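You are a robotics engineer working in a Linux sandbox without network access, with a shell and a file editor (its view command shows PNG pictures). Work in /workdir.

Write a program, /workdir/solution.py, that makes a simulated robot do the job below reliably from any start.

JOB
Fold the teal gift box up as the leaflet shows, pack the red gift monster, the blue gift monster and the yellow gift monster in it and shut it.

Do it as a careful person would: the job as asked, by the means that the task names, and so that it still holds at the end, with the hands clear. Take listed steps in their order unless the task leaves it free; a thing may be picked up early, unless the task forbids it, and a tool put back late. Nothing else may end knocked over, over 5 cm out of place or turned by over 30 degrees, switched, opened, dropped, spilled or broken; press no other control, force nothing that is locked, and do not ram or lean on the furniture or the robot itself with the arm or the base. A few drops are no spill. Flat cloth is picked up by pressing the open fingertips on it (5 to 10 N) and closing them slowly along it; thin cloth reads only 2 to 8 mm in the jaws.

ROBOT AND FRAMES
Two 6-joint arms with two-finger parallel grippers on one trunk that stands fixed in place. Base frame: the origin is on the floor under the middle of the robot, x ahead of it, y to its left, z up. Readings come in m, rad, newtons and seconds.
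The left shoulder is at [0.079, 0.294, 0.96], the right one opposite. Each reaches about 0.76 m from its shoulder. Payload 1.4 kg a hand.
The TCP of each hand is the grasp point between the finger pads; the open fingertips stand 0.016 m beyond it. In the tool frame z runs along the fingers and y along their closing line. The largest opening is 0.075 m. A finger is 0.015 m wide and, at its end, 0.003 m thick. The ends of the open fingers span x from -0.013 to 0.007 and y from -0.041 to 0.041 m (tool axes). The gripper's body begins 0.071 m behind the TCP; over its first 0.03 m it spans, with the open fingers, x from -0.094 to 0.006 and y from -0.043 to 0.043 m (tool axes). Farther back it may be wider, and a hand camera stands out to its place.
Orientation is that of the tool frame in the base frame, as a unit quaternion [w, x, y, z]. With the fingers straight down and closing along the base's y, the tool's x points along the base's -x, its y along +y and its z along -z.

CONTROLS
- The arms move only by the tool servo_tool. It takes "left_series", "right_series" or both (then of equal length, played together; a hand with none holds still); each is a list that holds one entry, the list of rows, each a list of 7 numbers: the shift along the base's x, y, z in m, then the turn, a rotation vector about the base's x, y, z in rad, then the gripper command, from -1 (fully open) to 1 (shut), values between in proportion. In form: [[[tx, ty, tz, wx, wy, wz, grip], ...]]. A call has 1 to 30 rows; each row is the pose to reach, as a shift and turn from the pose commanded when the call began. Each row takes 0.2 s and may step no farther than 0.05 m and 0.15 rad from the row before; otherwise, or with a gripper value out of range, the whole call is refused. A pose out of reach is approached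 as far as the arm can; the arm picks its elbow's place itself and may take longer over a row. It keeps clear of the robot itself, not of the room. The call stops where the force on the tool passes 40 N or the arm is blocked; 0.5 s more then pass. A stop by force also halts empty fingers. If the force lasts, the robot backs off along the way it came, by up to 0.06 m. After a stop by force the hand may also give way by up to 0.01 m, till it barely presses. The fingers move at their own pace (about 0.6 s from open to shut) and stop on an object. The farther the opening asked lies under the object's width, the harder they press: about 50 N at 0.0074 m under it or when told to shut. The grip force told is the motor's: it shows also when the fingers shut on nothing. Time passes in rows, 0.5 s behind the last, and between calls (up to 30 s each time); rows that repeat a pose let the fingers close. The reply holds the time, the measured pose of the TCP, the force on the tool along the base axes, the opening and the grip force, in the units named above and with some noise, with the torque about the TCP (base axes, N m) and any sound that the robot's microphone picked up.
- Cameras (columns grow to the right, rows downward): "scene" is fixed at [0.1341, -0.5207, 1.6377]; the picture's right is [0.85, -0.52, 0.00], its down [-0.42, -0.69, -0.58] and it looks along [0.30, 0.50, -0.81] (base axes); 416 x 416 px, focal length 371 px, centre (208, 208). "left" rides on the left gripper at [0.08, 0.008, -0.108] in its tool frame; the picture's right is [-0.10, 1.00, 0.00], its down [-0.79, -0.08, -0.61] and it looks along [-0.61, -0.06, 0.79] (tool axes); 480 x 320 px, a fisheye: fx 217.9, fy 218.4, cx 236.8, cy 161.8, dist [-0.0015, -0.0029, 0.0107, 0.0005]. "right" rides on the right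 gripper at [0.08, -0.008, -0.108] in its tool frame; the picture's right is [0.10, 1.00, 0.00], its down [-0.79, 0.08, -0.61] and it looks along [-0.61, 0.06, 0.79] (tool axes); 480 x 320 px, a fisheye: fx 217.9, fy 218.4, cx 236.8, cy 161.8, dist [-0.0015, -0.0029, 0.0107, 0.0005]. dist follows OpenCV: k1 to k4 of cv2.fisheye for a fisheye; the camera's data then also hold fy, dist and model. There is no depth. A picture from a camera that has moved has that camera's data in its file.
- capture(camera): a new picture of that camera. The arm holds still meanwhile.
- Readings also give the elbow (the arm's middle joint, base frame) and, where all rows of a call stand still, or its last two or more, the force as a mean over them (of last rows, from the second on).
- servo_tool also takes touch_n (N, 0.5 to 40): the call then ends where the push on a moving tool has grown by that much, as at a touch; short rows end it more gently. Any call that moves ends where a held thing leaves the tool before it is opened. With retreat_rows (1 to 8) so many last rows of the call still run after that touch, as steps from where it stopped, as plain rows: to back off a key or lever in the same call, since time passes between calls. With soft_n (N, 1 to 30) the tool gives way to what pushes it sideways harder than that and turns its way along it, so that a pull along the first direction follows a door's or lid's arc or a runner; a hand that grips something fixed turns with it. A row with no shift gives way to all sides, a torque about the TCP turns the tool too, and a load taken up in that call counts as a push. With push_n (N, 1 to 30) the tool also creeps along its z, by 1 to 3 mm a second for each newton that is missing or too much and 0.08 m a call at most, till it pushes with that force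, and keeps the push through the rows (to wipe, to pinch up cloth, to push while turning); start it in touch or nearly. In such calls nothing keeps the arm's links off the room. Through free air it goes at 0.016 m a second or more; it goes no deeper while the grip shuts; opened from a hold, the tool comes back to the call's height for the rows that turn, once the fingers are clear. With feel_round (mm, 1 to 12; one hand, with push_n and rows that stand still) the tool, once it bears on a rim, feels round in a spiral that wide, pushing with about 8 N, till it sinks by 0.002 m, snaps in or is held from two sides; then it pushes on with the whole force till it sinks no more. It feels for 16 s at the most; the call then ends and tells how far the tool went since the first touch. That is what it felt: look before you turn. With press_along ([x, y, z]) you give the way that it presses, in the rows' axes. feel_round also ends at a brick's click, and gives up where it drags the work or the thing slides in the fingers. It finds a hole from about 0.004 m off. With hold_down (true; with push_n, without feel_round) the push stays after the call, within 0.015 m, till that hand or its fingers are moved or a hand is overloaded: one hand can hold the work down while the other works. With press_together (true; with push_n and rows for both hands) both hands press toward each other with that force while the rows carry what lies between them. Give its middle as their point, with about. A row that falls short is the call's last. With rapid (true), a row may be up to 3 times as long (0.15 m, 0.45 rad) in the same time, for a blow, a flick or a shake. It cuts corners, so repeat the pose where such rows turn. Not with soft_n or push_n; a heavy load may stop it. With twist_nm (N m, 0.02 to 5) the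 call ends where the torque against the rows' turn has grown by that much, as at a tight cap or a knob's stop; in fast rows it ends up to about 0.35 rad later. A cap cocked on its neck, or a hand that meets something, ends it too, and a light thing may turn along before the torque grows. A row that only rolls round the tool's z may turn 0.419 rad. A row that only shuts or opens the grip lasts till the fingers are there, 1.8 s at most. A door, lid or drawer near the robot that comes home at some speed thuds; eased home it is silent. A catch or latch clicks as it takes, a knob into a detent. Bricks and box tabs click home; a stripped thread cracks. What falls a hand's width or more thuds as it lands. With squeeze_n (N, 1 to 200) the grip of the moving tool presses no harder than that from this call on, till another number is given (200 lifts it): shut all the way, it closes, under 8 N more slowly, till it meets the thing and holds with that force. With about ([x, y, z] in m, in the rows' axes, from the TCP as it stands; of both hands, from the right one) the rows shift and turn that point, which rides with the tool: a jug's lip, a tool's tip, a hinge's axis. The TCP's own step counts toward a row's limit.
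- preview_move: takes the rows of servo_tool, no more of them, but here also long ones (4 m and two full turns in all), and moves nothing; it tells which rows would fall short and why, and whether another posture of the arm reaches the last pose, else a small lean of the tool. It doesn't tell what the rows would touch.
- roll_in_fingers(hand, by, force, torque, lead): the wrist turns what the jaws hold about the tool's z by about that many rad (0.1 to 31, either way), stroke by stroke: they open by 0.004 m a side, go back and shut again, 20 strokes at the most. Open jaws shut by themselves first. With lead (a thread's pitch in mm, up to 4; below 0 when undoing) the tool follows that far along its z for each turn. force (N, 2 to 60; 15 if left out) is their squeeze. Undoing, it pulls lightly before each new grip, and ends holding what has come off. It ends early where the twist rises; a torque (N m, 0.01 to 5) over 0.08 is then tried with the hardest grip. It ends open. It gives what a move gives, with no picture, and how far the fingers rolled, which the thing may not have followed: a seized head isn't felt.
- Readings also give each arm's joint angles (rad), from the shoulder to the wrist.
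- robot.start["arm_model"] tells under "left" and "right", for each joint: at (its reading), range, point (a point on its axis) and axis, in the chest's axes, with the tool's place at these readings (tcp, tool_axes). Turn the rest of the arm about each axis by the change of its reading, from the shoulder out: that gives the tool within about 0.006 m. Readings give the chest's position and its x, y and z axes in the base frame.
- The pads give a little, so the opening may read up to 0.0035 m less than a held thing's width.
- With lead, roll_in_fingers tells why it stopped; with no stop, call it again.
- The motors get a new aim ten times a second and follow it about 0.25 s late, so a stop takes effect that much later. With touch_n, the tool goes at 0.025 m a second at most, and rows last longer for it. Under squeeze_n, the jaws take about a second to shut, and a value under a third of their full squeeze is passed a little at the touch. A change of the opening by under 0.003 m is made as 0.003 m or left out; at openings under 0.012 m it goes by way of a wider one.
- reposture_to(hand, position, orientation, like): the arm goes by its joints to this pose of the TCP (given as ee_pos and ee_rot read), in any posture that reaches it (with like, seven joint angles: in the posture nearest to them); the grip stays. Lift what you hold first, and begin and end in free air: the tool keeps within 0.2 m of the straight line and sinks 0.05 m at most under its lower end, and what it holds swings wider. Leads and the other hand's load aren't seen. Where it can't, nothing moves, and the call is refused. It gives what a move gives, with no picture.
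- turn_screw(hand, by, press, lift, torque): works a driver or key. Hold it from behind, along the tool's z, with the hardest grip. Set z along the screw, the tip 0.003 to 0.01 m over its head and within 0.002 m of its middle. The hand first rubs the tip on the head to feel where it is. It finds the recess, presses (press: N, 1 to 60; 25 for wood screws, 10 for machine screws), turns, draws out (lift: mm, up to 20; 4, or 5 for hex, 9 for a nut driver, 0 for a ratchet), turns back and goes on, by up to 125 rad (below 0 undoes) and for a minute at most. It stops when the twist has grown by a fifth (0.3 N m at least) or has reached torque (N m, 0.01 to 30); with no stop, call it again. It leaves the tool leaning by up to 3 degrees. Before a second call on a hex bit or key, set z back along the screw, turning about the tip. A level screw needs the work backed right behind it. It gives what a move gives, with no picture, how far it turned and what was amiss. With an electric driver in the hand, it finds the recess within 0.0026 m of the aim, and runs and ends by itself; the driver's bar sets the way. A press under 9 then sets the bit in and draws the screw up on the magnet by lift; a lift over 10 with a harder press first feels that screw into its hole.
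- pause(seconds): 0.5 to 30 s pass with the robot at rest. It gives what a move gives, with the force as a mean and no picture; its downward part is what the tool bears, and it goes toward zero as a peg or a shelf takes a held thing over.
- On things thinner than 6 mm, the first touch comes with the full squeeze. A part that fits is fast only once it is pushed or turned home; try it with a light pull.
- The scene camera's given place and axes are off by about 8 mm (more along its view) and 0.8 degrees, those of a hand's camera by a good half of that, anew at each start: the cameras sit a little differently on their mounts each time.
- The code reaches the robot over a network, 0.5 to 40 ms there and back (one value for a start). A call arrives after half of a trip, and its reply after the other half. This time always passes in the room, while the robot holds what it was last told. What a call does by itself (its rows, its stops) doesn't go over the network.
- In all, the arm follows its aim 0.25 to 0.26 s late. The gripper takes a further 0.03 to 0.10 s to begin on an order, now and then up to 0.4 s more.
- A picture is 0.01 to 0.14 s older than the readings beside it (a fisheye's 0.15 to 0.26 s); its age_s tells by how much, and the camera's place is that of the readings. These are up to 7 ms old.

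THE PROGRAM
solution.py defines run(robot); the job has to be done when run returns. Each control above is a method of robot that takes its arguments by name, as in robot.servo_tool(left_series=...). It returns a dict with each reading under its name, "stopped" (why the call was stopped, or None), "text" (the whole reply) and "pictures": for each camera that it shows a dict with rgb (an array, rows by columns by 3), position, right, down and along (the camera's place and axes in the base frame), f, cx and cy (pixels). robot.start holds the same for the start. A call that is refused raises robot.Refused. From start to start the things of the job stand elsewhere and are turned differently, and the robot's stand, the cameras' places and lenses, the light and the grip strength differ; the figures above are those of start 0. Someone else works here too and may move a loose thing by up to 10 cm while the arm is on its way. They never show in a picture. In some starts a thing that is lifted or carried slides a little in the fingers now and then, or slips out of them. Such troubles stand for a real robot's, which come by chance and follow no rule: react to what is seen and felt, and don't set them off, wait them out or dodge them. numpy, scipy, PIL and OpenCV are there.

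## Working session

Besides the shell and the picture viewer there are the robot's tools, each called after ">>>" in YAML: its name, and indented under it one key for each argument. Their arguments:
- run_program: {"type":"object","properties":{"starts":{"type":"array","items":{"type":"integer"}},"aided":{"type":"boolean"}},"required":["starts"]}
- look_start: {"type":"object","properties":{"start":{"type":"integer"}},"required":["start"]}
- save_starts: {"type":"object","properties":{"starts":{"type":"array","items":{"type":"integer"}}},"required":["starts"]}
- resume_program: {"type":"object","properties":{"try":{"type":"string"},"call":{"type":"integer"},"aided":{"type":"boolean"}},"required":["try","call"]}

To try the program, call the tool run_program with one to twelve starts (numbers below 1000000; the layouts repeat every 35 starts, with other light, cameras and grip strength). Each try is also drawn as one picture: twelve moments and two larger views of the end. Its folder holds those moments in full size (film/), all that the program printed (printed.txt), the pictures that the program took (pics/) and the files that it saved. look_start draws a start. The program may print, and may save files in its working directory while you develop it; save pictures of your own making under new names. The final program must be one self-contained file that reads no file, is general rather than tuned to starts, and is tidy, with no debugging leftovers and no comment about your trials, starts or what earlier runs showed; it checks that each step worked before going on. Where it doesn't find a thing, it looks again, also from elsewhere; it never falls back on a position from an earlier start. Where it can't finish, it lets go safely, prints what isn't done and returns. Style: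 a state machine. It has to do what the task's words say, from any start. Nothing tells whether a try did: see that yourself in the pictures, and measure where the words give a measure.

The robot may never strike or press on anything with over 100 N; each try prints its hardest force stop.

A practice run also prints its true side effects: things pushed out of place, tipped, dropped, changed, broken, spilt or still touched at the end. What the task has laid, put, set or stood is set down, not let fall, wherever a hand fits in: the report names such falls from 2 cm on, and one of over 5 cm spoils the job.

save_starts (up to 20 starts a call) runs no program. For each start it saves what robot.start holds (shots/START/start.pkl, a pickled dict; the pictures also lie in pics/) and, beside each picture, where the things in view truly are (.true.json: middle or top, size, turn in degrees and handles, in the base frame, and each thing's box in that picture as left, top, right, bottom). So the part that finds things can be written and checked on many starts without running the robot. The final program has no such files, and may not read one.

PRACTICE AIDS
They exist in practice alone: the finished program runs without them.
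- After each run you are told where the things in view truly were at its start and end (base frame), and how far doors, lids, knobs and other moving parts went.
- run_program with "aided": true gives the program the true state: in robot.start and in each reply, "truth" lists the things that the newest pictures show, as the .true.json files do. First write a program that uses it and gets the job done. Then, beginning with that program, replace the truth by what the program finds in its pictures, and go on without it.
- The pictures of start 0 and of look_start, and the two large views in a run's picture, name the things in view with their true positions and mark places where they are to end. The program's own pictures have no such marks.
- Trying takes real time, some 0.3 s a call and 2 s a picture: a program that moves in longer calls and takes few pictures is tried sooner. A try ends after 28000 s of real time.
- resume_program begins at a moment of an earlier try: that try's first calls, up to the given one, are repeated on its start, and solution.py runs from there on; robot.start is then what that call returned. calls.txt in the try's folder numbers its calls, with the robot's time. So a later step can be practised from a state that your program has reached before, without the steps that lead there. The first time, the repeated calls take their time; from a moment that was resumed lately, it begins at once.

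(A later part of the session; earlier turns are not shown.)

```bash
cd /workdir && wc -l src/*.py && cat src/a_geom.py src/b_arm.py
```

```text
   98 src/a_geom.py
  242 src/b_arm.py
   99 src/c_box.py
  146 src/d_sight.py
  503 src/e_job.py
   83 src/z_dev.py
 1171 total
import re

import cv2
import numpy as np
from scipy.ndimage import map_coordinates
from scipy.optimize import least_squares
from scipy.spatial import cKDTree
from scipy.spatial.transform import Rotation

# Lengths are in millimetres, angles in degrees and forces in newtons unless said otherwise.
TABLE = 740.0
EYE = np.eye(3)


class Halt(Exception):
    """A step cannot be carried on."""


def sin(a):
    return np.sin(np.radians(a))


def cos(a):
    return np.cos(np.radians(a))


def wrap(a):
    return (a + 180) % 360 - 180


def norm(v):
    return np.linalg.norm(v, axis=-1)


def unit(v):
    return v / (norm(v)[..., None] + 1e-12)


def dot(a, b):
    return (a * b).sum(-1)


def expr(w):
    """Rotation matrix of a rotation vector in radians."""
    return cv2.Rodrigues(np.asarray(w, float))[0]


def logr(R):
    return Rotation.from_matrix(R).as_rotvec()


def rot(x=0.0, y=0.0, z=0.0):
    return expr(np.radians([x, y, z]))


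def aim(tilt=0.0, pitch=0.0, roll=0.0, yaw=0.0):
    """Tool orientation in the box's axes. At zero the fingers point down and close along x, with the
    camera to the front; tilt swings them toward +x, pitch toward +y, roll turns the camera toward +x."""
    return rot(z=yaw) @ rot(y=-tilt) @ rot(x=pitch) @ rot(z=90 + roll) @ np.diag([-1.0, 1.0, -1.0])


class Frame:
    """A rigid frame."""

    def __init__(self, R=EYE, p=(0, 0, 0)):
        self.R, self.p = np.array(R, float), np.array(p, float)

    def __call__(self, points):
        return self.p + np.asarray(points, float) @ self.R.T

    def local(self, points):
        return (np.asarray(points, float) - self.p) @ self.R

    def sub(self, R=EYE, at=(0, 0, 0)):
        return Frame(self.R @ R, self(at))

    def turned(self, R, about):
        return self.sub(R, about - R @ about)

    def __matmul__(self, other):
        return self.sub(other.R, other.p)

    def inverse(self):
        return Frame(self.R.T, -self.p @ self.R)

    def nudged(self, twist):
        """Shifted and turned (radians) along its own axes."""
        return self.sub(expr(twist[3:]), twist[:3])

    def twist_to(self, other):
        return np.r_[self.local(other.p), logr(self.R.T @ other.R)]


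WORLD = Frame()


def on_table(x, y, yaw):
    return Frame(rot(z=yaw), (x, y, TABLE))


# ---------------------------------------------------------------- arms

JOINTS = [0, 1, 3, 4, 5, 6]
STIFFNESS = np.array([80, 80, 80, 10, 10, 10]) * 1e3    # N mm per radian
OPEN = 75.0
ROOM_LEFT = 555.0    # the joints keep this side of the wall at the table's left end
ELBOW_BENT = 0.4    # radians; a straighter elbow gains no reach
MAX_LEAD = 125.0    # a command much farther from the tool than this counts as blocked


def meets_trunk(tool, margin=0):
    x, _, z = tool([(80, 0, -115), (0, 0, 0), (-20, 35, -90), (-20, -35, -90), (-44, 0, -170)]).T
    return np.any((x < 196 + margin) & (z < 878 + margin))


class Chain:
    """Kinematics of one arm; joint angles are in radians."""

    def __init__(self, model, chest):
        self.points = (np.array(model["point"])[JOINTS] + chest) * 1000
        axes = np.array(model["axis"])[JOINTS]
        self.axes = axes / norm(axes)[:, None]
        self.zero = np.array(model["at"])[JOINTS]
        self.low, self.high = np.array(model["range"])[JOINTS].T
        self.low[2] = ELBOW_BENT
        self.tool = Frame(expr(logr(np.array(model["tool_axes"]).T)), (np.array(model["tcp"]) + chest) * 1000)

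    def links(self, q):
        """The tool's frame, and each joint's place and axis."""
        R, t, points, axes = EYE, np.zeros(3), np.empty((6, 3)), np.empty((6, 3))
        for i in range(6):
            points[i], axes[i] = R @ self.points[i] + t, R @ self.axes[i]
            R = R @ expr(self.axes[i] * (q[i] - self.zero[i]))
            t = points[i] - R @ self.points[i]
        return Frame(R @ self.tool.R, R @ self.tool.p + t), points, axes

    def pose(self, q):
        return self.links(q)[0]

    def jacobian(self, q, point=(0, 0, 0)):
        tool, points, axes = self.links(q)
        return np.cross(axes, tool(point) - points).T

    def solve(self, goal, q, point=(0, 0, 0), margin=0.04):
        """Joint angles that bring this point of the tool to its goal, the tool leaning where it must.
        With them come the distance and the angle (degrees) that are left."""
        low, high, target = self.low + margin, self.high - margin, goal(point)
        for i in range(80):
            tool, points, axes = self.links(q)
            weight = 200 if i < 20 else 25
            e = np.r_[target - tool(point), weight * logr(goal.R @ tool.R.T)]
            J = np.vstack([np.cross(axes, tool(point) - points).T, weight * axes.T])
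            pull = J.T @ e
            J = J * ~((q <= low) & (pull < 0) | (q >= high) & (pull > 0))
            dq = np.linalg.solve(J.T @ J + (1 + 0.05 * e @ e + 30 * norm(e[:3])) * np.eye(6), J.T @ e)
            if e @ e < 1e-4 or i > 20 and np.abs(dq).max() < 1e-4:
                break
            q = np.clip(q + dq * min(1, 0.4 / np.abs(dq).max()), low, high)
        return q, norm(e[:3]), np.degrees(norm(e[3:]) / weight)


class Way:
    """A way-point: a point of the hand goes to `at` in `frame`, with the tool turned as R and pushing with `push`.
    `finger` picks that point: the middle of the tips (0), the tip on the tool's +y (1) or -y (-1) side."""

    def __init__(self, frame, at, R, gap=None, finger=0, push=(0, 0, 0), point=(0, 0, 16), step=40, turn=8, rows=1, stay=0, slack=10):
        self.at, self.R, self.push = frame(at), frame.R @ R, frame.R @ np.array(push, float)
        self.gap, self.finger, self.point = gap, finger, np.array(point, float)
        self.step, self.turn, self.rows, self.stay, self.slack = step, np.radians(turn), rows, stay, slack

    def offset(self, gap):
        return self.point + (0, self.finger * gap / 2, 0)

    def tool(self):
        return Frame(self.R, self.at - self.R @ self.offset(self.gap or 0))


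class Arm:
    """One arm: its calibration, and commands that allow for its soft, rubbing joints."""

    def __init__(self, name, start):
        self.name, self.side = name, -1 if name == "left" else 1
        self.chain = Chain(start["arm_model"][name], start["chest position"])
        self.offset, self.reach = np.zeros(6), np.zeros(3)
        self.q = self.chain.zero
        self.read(start)
        self.gap = self.opening
        self.anchor()

    def read(self, reply):
        w, x, y, z = reply[self.name + "_ee_rot"]
        self.told = Frame(Rotation.from_quat([x, y, z, w]).as_matrix(), np.array(reply[self.name + "_ee_pos"]) * 1000)
        self.before, self.q = self.q, np.array(reply[self.name + "_joint angles"])[JOINTS]
        self.opening = reply[self.name + "_opening"] * 1000

    def anchor(self):
        """Take the measured pose as the commanded one, as the robot does after a stop."""
        self.sent, self.sent_q, self.goal = self.told, self.q.copy(), self.q.copy()
        self.sense, self.trim, self.load = np.zeros(6), np.zeros(6), np.zeros(6)
        self.push = np.zeros(3)

    def pose(self, q=None):
        """Where the tool truly is at these joint readings."""
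        return self.chain.pose((self.q if q is None else q) + self.offset).sub(at=self.reach)

    def solve(self, frame, q, point=(0, 0, 16)):
        q, miss, lean = self.chain.solve(frame.sub(at=-self.reach), q + self.offset, point + self.reach)
        return q - self.offset, miss, lean

    def friction(self, q):
        """How far each joint trails its command, in radians."""
        tool, points, _ = self.chain.links(q)
        centres = np.array([points[2], points[3], points[4], points[5] + 50 * tool.R[:, 2]])
        weight = (norm((centres - points[0])[:, :2]) - 20) @ [7.4, 7.4, 8.8, 6.9]
        return np.array([0.004, 3e-6 * weight, 0.019, 0.019, 0.015, 0.014])

    def plan(self, ways):
        """Rows of (joint angles, push, push's joint lead, gap) through the way-points."""
        q, push, gap, rows = self.goal, self.push, self.gap, []
        tool = self.pose(q)
        for way in ways:
            start, turn = tool(way.offset(gap)), logr(way.R @ tool.R.T)
            last_gap = gap if way.gap is None else way.gap
            n = int(max(way.rows, np.ceil(norm(way.at - start) / way.step), np.ceil(norm(turn) / way.turn)))
            for k in np.arange(1, n + 1) / n:
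                R, g, f = expr(turn * k) @ tool.R, gap + (last_gap - gap) * k, push + (way.push - push) * k
                target = Frame(R, start + (way.at - start) * k - R @ way.offset(g))
                q, miss, lean = self.solve(target, q, way.offset(g))
                if miss > 2 or lean > (way.slack if k == 1 else 30):
                    raise Halt(f"the {self.name} hand cannot reach {target.p.round()}")
                load = self.chain.jacobian(q, way.offset(g) + self.reach).T @ f / STIFFNESS
                load *= min(1, MAX_LEAD / max(norm(self.chain.jacobian(q) @ load), 1))
                if meets_trunk(self.chain.pose(q + load)):
                    raise Halt(f"the {self.name} hand would meet the trunk at {target.p.round()}")
                if self.chain.links(q)[1][:, 1].max() > ROOM_LEFT:
                    raise Halt(f"the {self.name} arm would come near the wall at {target.p.round()}")
                rows.append((q, f, load, g))
            rows += rows[-1:] * way.stay
            tool, push, gap = self.pose(q), way.push, last_gap
        return rows

    def command(self, q, push, load, gap):
        change = q - self.goal
        self.sense = np.clip(self.sense + change / 0.003, -1, 1)
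        self.trim *= np.exp(-np.abs(change) / 0.15)
        self.goal, self.push, self.load, self.gap = q, push, load, gap
        return self.lead(q)

    def lead(self, q):
        return np.clip(q + self.sense * self.friction(q) + self.trim + self.load, self.chain.low + 0.01, self.chain.high - 0.01)

    def force(self, lag):
        """The push of the fingertips that this lag of the joints amounts to."""
        weights = 1 / self.friction(self.q).clip(0.008)
        J = (self.chain.jacobian(self.q, (0, 0, 16)) / STIFFNESS * weights).T
        return np.linalg.lstsq(J, lag * weights, rcond=None)[0]

    def observe(self, limit):
        """Take what the joints trail by, beyond their friction, into the next commands."""
        lag, rub, moved = self.sent_q - self.q - self.load, self.friction(self.q), self.q - self.before
        self.trim = np.where(np.abs(moved) > 0.002, lag - np.sign(moved) * rub, np.clip(self.trim, lag - rub, lag + rub))
        self.trim *= min(1, limit / max(norm(self.force(self.trim)), 0.01))

    def follow(self, q, push, load, gap):
        self.goal, self.push, self.load, self.gap = q, push, load, gap
        self.sense = np.clip((q - self.q) / 0.003, -1, 1)
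        return self.lead(q)

    def error(self):
        return self.pose(self.goal).p - self.pose().p


class Rig:
    """Both arms, moved together."""

    def __init__(self, robot):
        self.robot, self.reply = robot, robot.start
        self.arms = self.left, self.right = Arm("left", robot.start), Arm("right", robot.start)

    def plans(self, paths):
        """The arms' rows, of one length."""
        plans = {arm: arm.plan(ways if isinstance(ways, list) else [ways]) or [(arm.goal, arm.push, arm.load, arm.gap)]
                 for arm, ways in paths.items()}
        return [{arm: plan[min(i, len(plan) - 1)] for arm, plan in plans.items()} for i in range(max(map(len, plans.values())))]

    def move(self, paths, hold=0, laden=False):
        """Go through the way-points at one go."""
        steps = self.plans(paths)
        self.play([{arm: (arm.command(*row), row[3]) for arm, row in step.items()} for step in steps + steps[-1:] * hold], laden)

    def track(self, paths, limit=5):
        """Go row by row, and make up for whatever holds the hands back, up to `limit` newtons."""
        for step in self.plans(paths):
            for arm in step:
                arm.observe(limit)
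            self.play([{arm: (arm.follow(*row), row[3]) for arm, row in step.items()}])

    def settle(self, *arms, within=1.5, tries=2, limit=2):
        for _ in range(tries):
            off = {arm: [] for arm in arms if norm(arm.error()) > within}
            if off:
                self.track(off, limit)

    def play(self, steps, laden=False):
        """Send rows of joint angles and gaps. Unless `laden`, it is no matter if something leaves the jaws."""
        while steps:
            steps = self.in_short_rows(steps)
            done = self.send(steps[:30])
            stop = self.reply["stopped"] or next((key for key in self.reply if " hand " in key), None)
            if stop and (laden or "left the tool" not in stop):
                for arm in steps[0]:
                    arm.anchor()
                raise Halt(f"the move was cut short ({stop})")
            steps = steps[done:]

    @staticmethod
    def in_short_rows(steps):
        rows, last = [], {arm: (arm.sent_q, arm.sent) for arm in steps[0]}
        for step in steps:
            for n in range(1, 60):
                parts = {arm: np.linspace(last[arm][0], q, n + 1)[1:] for arm, (q, _) in step.items()}
                poses = {arm: [last[arm][1]] + [arm.chain.pose(q) for q in part] for arm, part in parts.items()}
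                if all(norm(a.p - b.p) < 48 and norm(logr(a.R @ b.R.T)) < 0.146 for p in poses.values() for a, b in zip(p, p[1:])):
                    break
            rows += [{arm: (parts[arm][i], step[arm][1]) for arm in step} for i in range(n)]
            last = {arm: (parts[arm][-1], poses[arm][-1]) for arm in step}
        return rows

    def send(self, rows):
        """One call of the robot; gives the number of rows that it got through."""
        def entry(arm, q, gap):
            pose = arm.chain.pose(q)
            return [*((pose.p - arm.sent.p) / 1000).tolist(), *logr(pose.R @ arm.sent.R.T).tolist(), float(np.clip(1 - 2 * gap / OPEN, -1, 1))]
        self.reply = self.robot.servo_tool(**{arm.name + "_series": [[entry(arm, *row[arm]) for row in rows]] for arm in rows[0]})
        for arm in self.arms:
            arm.read(self.reply)
        stop = re.search(r"row (\d+)", self.reply["stopped"] or "")
        for arm, (q, _) in rows[-1].items():
            arm.sent_q, arm.sent = (arm.q.copy(), arm.told) if stop else (q, arm.chain.pose(q))
        return max(1, int(stop[1]) - 1) if stop else len(rows)
```

```bash
cd /workdir && cat src/c_box.py src/d_sight.py
```

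```text
# ---------------------------------------------------------------- the box

# Box axes: origin under the base's middle, +x to the right, +y toward the lid.
# Each panel is given on the flat blank: parent, a point of its crease, the way from the crease outward, outline.
CARD = 3.0
MID = CARD / 2


def both_halves(half):
    return half + [(-x, y) for x, y in reversed(half)]


def blank_panels():
    panels = {
        "base": (None, None, None, both_halves([(89, -74), (89, 74)])),
        "front wall": ("base", (0, -74), (0, -1), both_halves([(90, -123.5), (90, -74)])),
        "wall top": ("front wall", (0, -123.5), (0, -1), both_halves([(86, -130), (86, -123.5)])),
        "inner wall": ("wall top", (0, -130), (0, -1),
                       both_halves([(33, -176), (33, -179), (66, -179), (66, -176), (83, -176), (85.5, -130)])),
        "back wall": ("base", (0, 74), (0, 1), both_halves([(88.5, 74), (88.5, 123)])),
        "lid": ("back wall", (0, 123), (0, 1), both_halves([(84.5, 123), (84.5, 261)])),
        "lid flap": ("lid", (0, 261), (0, 1), both_halves([(79, 261), (68, 301)]))}
    right = {
        "side": ("base", (89, 0), (1, 0), [(89, -71), (138, -71), (138, 71), (89, 71)]),
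        "front ear": ("side", (114, -71), (0, -1), [(92, -71), (92, -129), (126, -129), (136, -109), (136.5, -71)]),
        "back ear": ("side", (114, 71), (0, 1), [(92.5, 71), (136.5, 71), (136, 107), (126, 127), (92.5, 127)]),
        "lid wing": ("lid", (84.5, 190), (1, 0),
                     [(84.5, 129), (93, 132), (104, 142), (115, 156), (125.5, 175), (125.5, 238), (84.5, 254)])}
    for s, hand in (-1, "left "), (1, "right "):
        for name, (parent, pivot, out, outline) in right.items():
            panels[hand + name] = (hand + parent if parent == "side" else parent, (s * pivot[0], pivot[1]),
                                   (s * out[0], out[1]), [(s * x, y) for x, y in outline[::s]])
    return panels


PANELS = blank_panels()
CREASES = [name for name in PANELS if name != "base"]


def rim_points(outline):
    """Points a few millimetres apart along an outline, and its direction there."""
    corners = np.c_[outline, np.full(len(outline), MID)]
    points, along = [], []
    for a, b in zip(corners, np.roll(corners, -1, 0)):
        n = int(norm(b - a) // 5) + 1
        points += list(a + (b - a) * (np.arange(n)[:, None] + 0.5) / n)
        along += [unit(b - a)] * n
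    turn = np.sign(cv2.contourArea(np.float32(outline), True))
    return np.array(points), np.array(along) * turn


def lineage(name):
    return [] if name == "base" else lineage(PANELS[name][0]) + [name]


RIMS = [rim_points(panel[3]) for panel in PANELS.values()]
RIM_PANEL = np.concatenate([np.full(len(points), i) for i, (points, _) in enumerate(RIMS)])
MOVED_BY = np.array([[name in lineage(panel) for name in CREASES] for panel in PANELS])


class Box:
    """The box's place on the table and the angle of each crease."""

    def __init__(self, x, y, yaw, angles=None):
        self.place = np.array([x, y, wrap(yaw)], float)
        self.angles = {name: 0.0 for name in CREASES} | (angles or {})
        self.frame = on_table(*self.place)
        self.frames = {"base": self.frame}

    def bent(self, angles):
        return Box(*self.place, self.angles | angles)

    def moved(self, place):
        return Box(*place, self.angles)

    def panel(self, name, angle=None):
        """The frame that takes points of the flat blank to where this panel has them."""
        if angle is None:
            if name not in self.frames:
                self.frames[name] = self.panel(name, self.angles[name])
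            return self.frames[name]
        parent, pivot, out, _ = PANELS[name]
        return self.panel(parent).turned(rot(out[1] * angle, -out[0] * angle), np.array([*pivot, MID]))

    def rim(self):
        """Points along all panels' edges."""
        return np.vstack([self.panel(name)(points) for name, (points, _) in zip(PANELS, RIMS)])

    def rim_axes(self):
        """At each of those points, the edge's direction and the panel's normal."""
        along = np.vstack([along @ self.panel(name).R.T for name, (_, along) in zip(PANELS, RIMS)])
        return along, np.array([self.panel(name).R[:, 2] for name in PANELS])[RIM_PANEL]

    def hinges(self):
        """A point on each crease and its axis."""
        creases = [(self.panel(parent), pivot, out) for parent, pivot, out, _ in map(PANELS.get, CREASES)]
        return np.array([(F((*pivot, MID)), F.R @ (out[1], -out[0], 0)) for F, pivot, out in creases]).transpose(1, 0, 2)


# ---------------------------------------------------------------- seeing the box

def disc(radius):
    return cv2.getStructuringElement(cv2.MORPH_ELLIPSE, (2 * radius + 1,) * 2)


def at_pixels(image, uv):
    """The image's values at these pixels; zero outside."""
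    u, v = np.moveaxis(np.rint(uv).astype(int), -1, 0)
    inside = (u >= 0) & (v >= 0) & (u < image.shape[1]) & (v < image.shape[0])
    return image[v * inside, u * inside] * inside


class Picture:
    """A picture with its lens and camera frame, sorted into teal card, bare table and the rest."""

    def __init__(self, data):
        self.given = self.camera = Frame(expr(logr(np.array([data["right"], data["down"], data["along"]]).T)), np.array(data["position"]) * 1000)
        self.focal, self.centre = np.array([data["f"], data.get("fy", data["f"])]), np.array([data["cx"], data["cy"]]) - 0.5
        self.lens = np.r_[data["dist"][::-1], 1] if "dist" in data else None
        self.rgb = cv2.GaussianBlur(np.float32(data["rgb"]), (0, 0), 0.7)
        r, g, b = np.moveaxis(self.rgb, -1, 0)
        teal = (g - r > 6 + 0.13 * g) & (b - g < 0.55 * (g - r)) & (b - r > 0.4 * (g - r))
        self.teal = cv2.morphologyEx(np.uint8(teal), cv2.MORPH_OPEN, disc(1))
        self.wood = np.uint8((r - b > 8 + 0.16 * r) & (b > 0.25 * r) & (g > 0.58 * r) | (r > 240) & (r - b > 10))
        self.evidence = np.int8(self.teal) - np.int8(self.wood)
        self.find_outline((g + b) / 2 - r)

    def pixels(self, local):
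        """Where points given in the camera's frame are in the picture."""
        across, depth = local[..., :2], local[..., 2]
        if self.lens is None:
            return self.centre + self.focal * across / depth.clip(1e-3)[..., None]
        off = norm(across) + 1e-9
        angle = np.arctan2(off, depth).clip(0, 1.5)
        return self.centre + self.focal * across * (angle * np.polyval(self.lens, angle ** 2) / off)[..., None]

    def rays(self, uv):
        across = (uv - self.centre) / self.focal
        off = norm(across) + 1e-9
        angle = np.arctan(off) if self.lens is None else off
        for _ in range(0 if self.lens is None else 6):
            angle = off / np.polyval(self.lens, angle ** 2)
        return np.concatenate([across * (np.sin(angle) / off)[..., None], np.cos(angle)[..., None]], -1)

    def project(self, points):
        return self.pixels(self.camera.local(points))

    def on_level(self, uv, z):
        rays = self.rays(uv) @ self.camera.R.T
        return self.camera.p + rays * ((z - self.camera.p[2]) / rays[..., 2].clip(None, -1e-3))[..., None]

    def find_outline(self, tealness):
        """The rays along the border between card and table, with their outward normals."""
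        solid = cv2.morphologyEx(self.teal, cv2.MORPH_CLOSE, disc(2))
        uv = np.argwhere(solid > cv2.erode(solid, disc(1)))[::2, ::-1].astype(float)
        smooth = cv2.GaussianBlur(tealness, (0, 0), 1.2)
        out = -unit(np.stack([at_pixels(slope, uv) for slope in np.gradient(smooth)[::-1]], -1))
        keep = (at_pixels(self.wood, uv + 4 * out) & at_pixels(self.teal, uv - 2 * out)) > 0
        uv, out = uv[keep], out[keep]
        steps = np.arange(-2.5, 3.1, 0.5)
        profile = map_coordinates(tealness, (uv[:, None] + steps[:, None] * out[:, None]).T[::-1], order=1, mode="nearest").T
        fall = -np.diff(profile)
        fall = (fall - 0.4 * fall.max(1, keepdims=True)).clip(0) + 1e-6
        uv = uv + out * (fall @ (steps[1:] - 0.25) / fall.sum(1))[:, None]
        self.outline = self.rays(uv)
        self.outward = unit(self.rays(uv + out) - self.outline)

    def drawn(self, local):
        """The mask of a box whose rim points are given in the camera's frame."""
        mask, uv = np.zeros_like(self.teal), np.int32(self.pixels(local).clip(-2000, 2000) * 8)
        for i in range(len(PANELS)):
            cv2.fillPoly(mask, [uv[RIM_PANEL == i]], 1, shift=3)
        return mask

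    def agreement(self, rim):
        """The number of teal pixels that a box with this rim covers, less the table pixels that it covers."""
        return int((self.evidence * self.drawn(self.camera.local(rim))).sum())

    def matches(self, camera, rim, along, normal, scale):
        """Pairs of a rim point on the box's silhouette and an outline ray. Gives the rim points' numbers, by how many
        pixels they stand out, how that grows as they shift, and weights."""
        local, f = camera.local(rim), self.focal[0]
        far, along, normal = norm(local), along @ camera.R, normal @ camera.R
        out = unit(np.cross(local, along))
        out *= np.sign(dot(out, np.cross(along, normal)))[:, None]
        uv = self.pixels(local + out * np.maximum(5, 2.5 * far / f)[:, None])
        free = np.flatnonzero((at_pixels(1 - self.drawn(local), uv) > 0) & (local[:, 2] > 0.2 * far))
        if len(free) < 5 or len(self.outline) < 5:
            return np.zeros(0, int), np.zeros(0), np.zeros((0, 3)), np.zeros(0)
        ray, stiff = local / far[:, None], 6 + 2 * scale
        model, seen = np.c_[f * ray[free], stiff * out[free]], np.c_[f * self.outline, stiff * self.outward]
        i, j = free[cKDTree(model).query(seen)[1]], np.arange(len(seen))
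        if scale > 2:
            shown = at_pixels(self.evidence, uv[free]) != 0
            i, j = np.r_[i, free[shown]], np.r_[j, cKDTree(seen).query(model[shown])[1]]
        apart = f * (ray[i] - self.outline[j])
        beyond = dot(apart, out[i]) + MID * np.abs(dot(out[i], normal[i])) * f / far[i]
        aside = (norm(apart - dot(apart, out[i])[:, None] * out[i]) - 3 * f / far[i]).clip(0)
        weight = (dot(out[i], self.outward[j]) > 0.75) / (1 + (beyond ** 2 + aside ** 2) / (2 * scale) ** 2) ** 2
        return i, beyond, out[i] * (f / far[i])[:, None], weight


def fit_box(box, pictures, slack, shake, scales=(10, 7, 5, 3.5, 2.5, 1.7, 1.2, 0.9, 0.7, 0.7)):
    """Moves and bends the box till its silhouette lies on the pictures' outlines. `slack` is how far its place and
    angles, and `shake` how far the cameras (mm, degrees) may be off. Gives the box, and for each picture the camera's
    frame and how firmly the outline sets that."""
    n = 3 + len(CREASES)
    prior = 1 / np.r_[slack, np.tile(np.repeat([shake[0], np.radians(shake[1])], 3), len(pictures))] ** 2
    first, x = np.r_[box.place, [box.angles[name] for name in CREASES]], np.zeros(len(prior))
    for scale in scales:
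        rim, axes, (pivots, hinges) = box.rim(), box.rim_axes(), box.hinges()
        H, pull, firmness = np.diag(prior), prior * x, []
        for k, picture in enumerate(pictures):
            own = slice(n + 6 * k, n + 6 * k + 6)
            camera = picture.camera.nudged(x[own])
            i, beyond, slope, weight = picture.matches(camera, rim, *axes, scale)
            J, world = np.zeros((len(i), len(x))), slope @ camera.R.T
            J[:, :2], J[:, 2] = world[:, :2], np.radians(np.cross(rim[i] - box.frame.p, world)[:, 2])
            J[:, 3:n] = np.radians(dot(np.cross(rim[i, None] - pivots, world[:, None]), hinges)) * MOVED_BY[RIM_PANEL[i]]
            J[:, own] = -np.c_[slope, np.cross(camera.local(rim[i]), slope)]
            weighted = J.T * weight / (1.5 + scale) ** 2
            H, pull = H + weighted @ J, pull + weighted @ beyond
            firmness.append(weighted[own] @ J[:, own])
        x -= np.linalg.solve(H, pull)
        box = Box(*(first + x[:n])[:3], dict(zip(CREASES, (first + x[:n])[3:])))
    box.doubt = dict(zip(["x", "y", "yaw"] + CREASES, np.sqrt(np.diag(np.linalg.inv(H)))))
    return box, [picture.camera.nudged(twist) for picture, twist in zip(pictures, x[n:].reshape(-1, 6))], firmness


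def search_box(box, pictures, reach, turn):
    """The place, within `reach` and `turn` of the box's own, where most of it falls on teal and little on bare table."""
    points = box.frame.local(box.rim())
    middles = np.array([points[RIM_PANEL == i].mean(0) for i in range(len(PANELS))])[RIM_PANEL]
    points = (points + 6 * unit(middles - points))[::9]
    steps = np.arange(-reach, reach + 1, 12)
    shifts = np.stack(np.meshgrid(steps, steps, [0]), -1).reshape(-1, 3)
    size = 4
    best = -np.inf, box.place
    for yaw in box.place[2] + np.arange(-turn, turn + 1, 7.5):
        placed = on_table(*box.place[:2], yaw)(points) + shifts[:, None]
        score = sum(at_pixels(picture.evidence, picture.project(placed)).sum(1) for picture in pictures)
        best = max(best, (score.max(), (*(box.place + shifts[score.argmax()])[:2], yaw)), key=lambda pair: pair[0])
    return box.moved(best[1])
```

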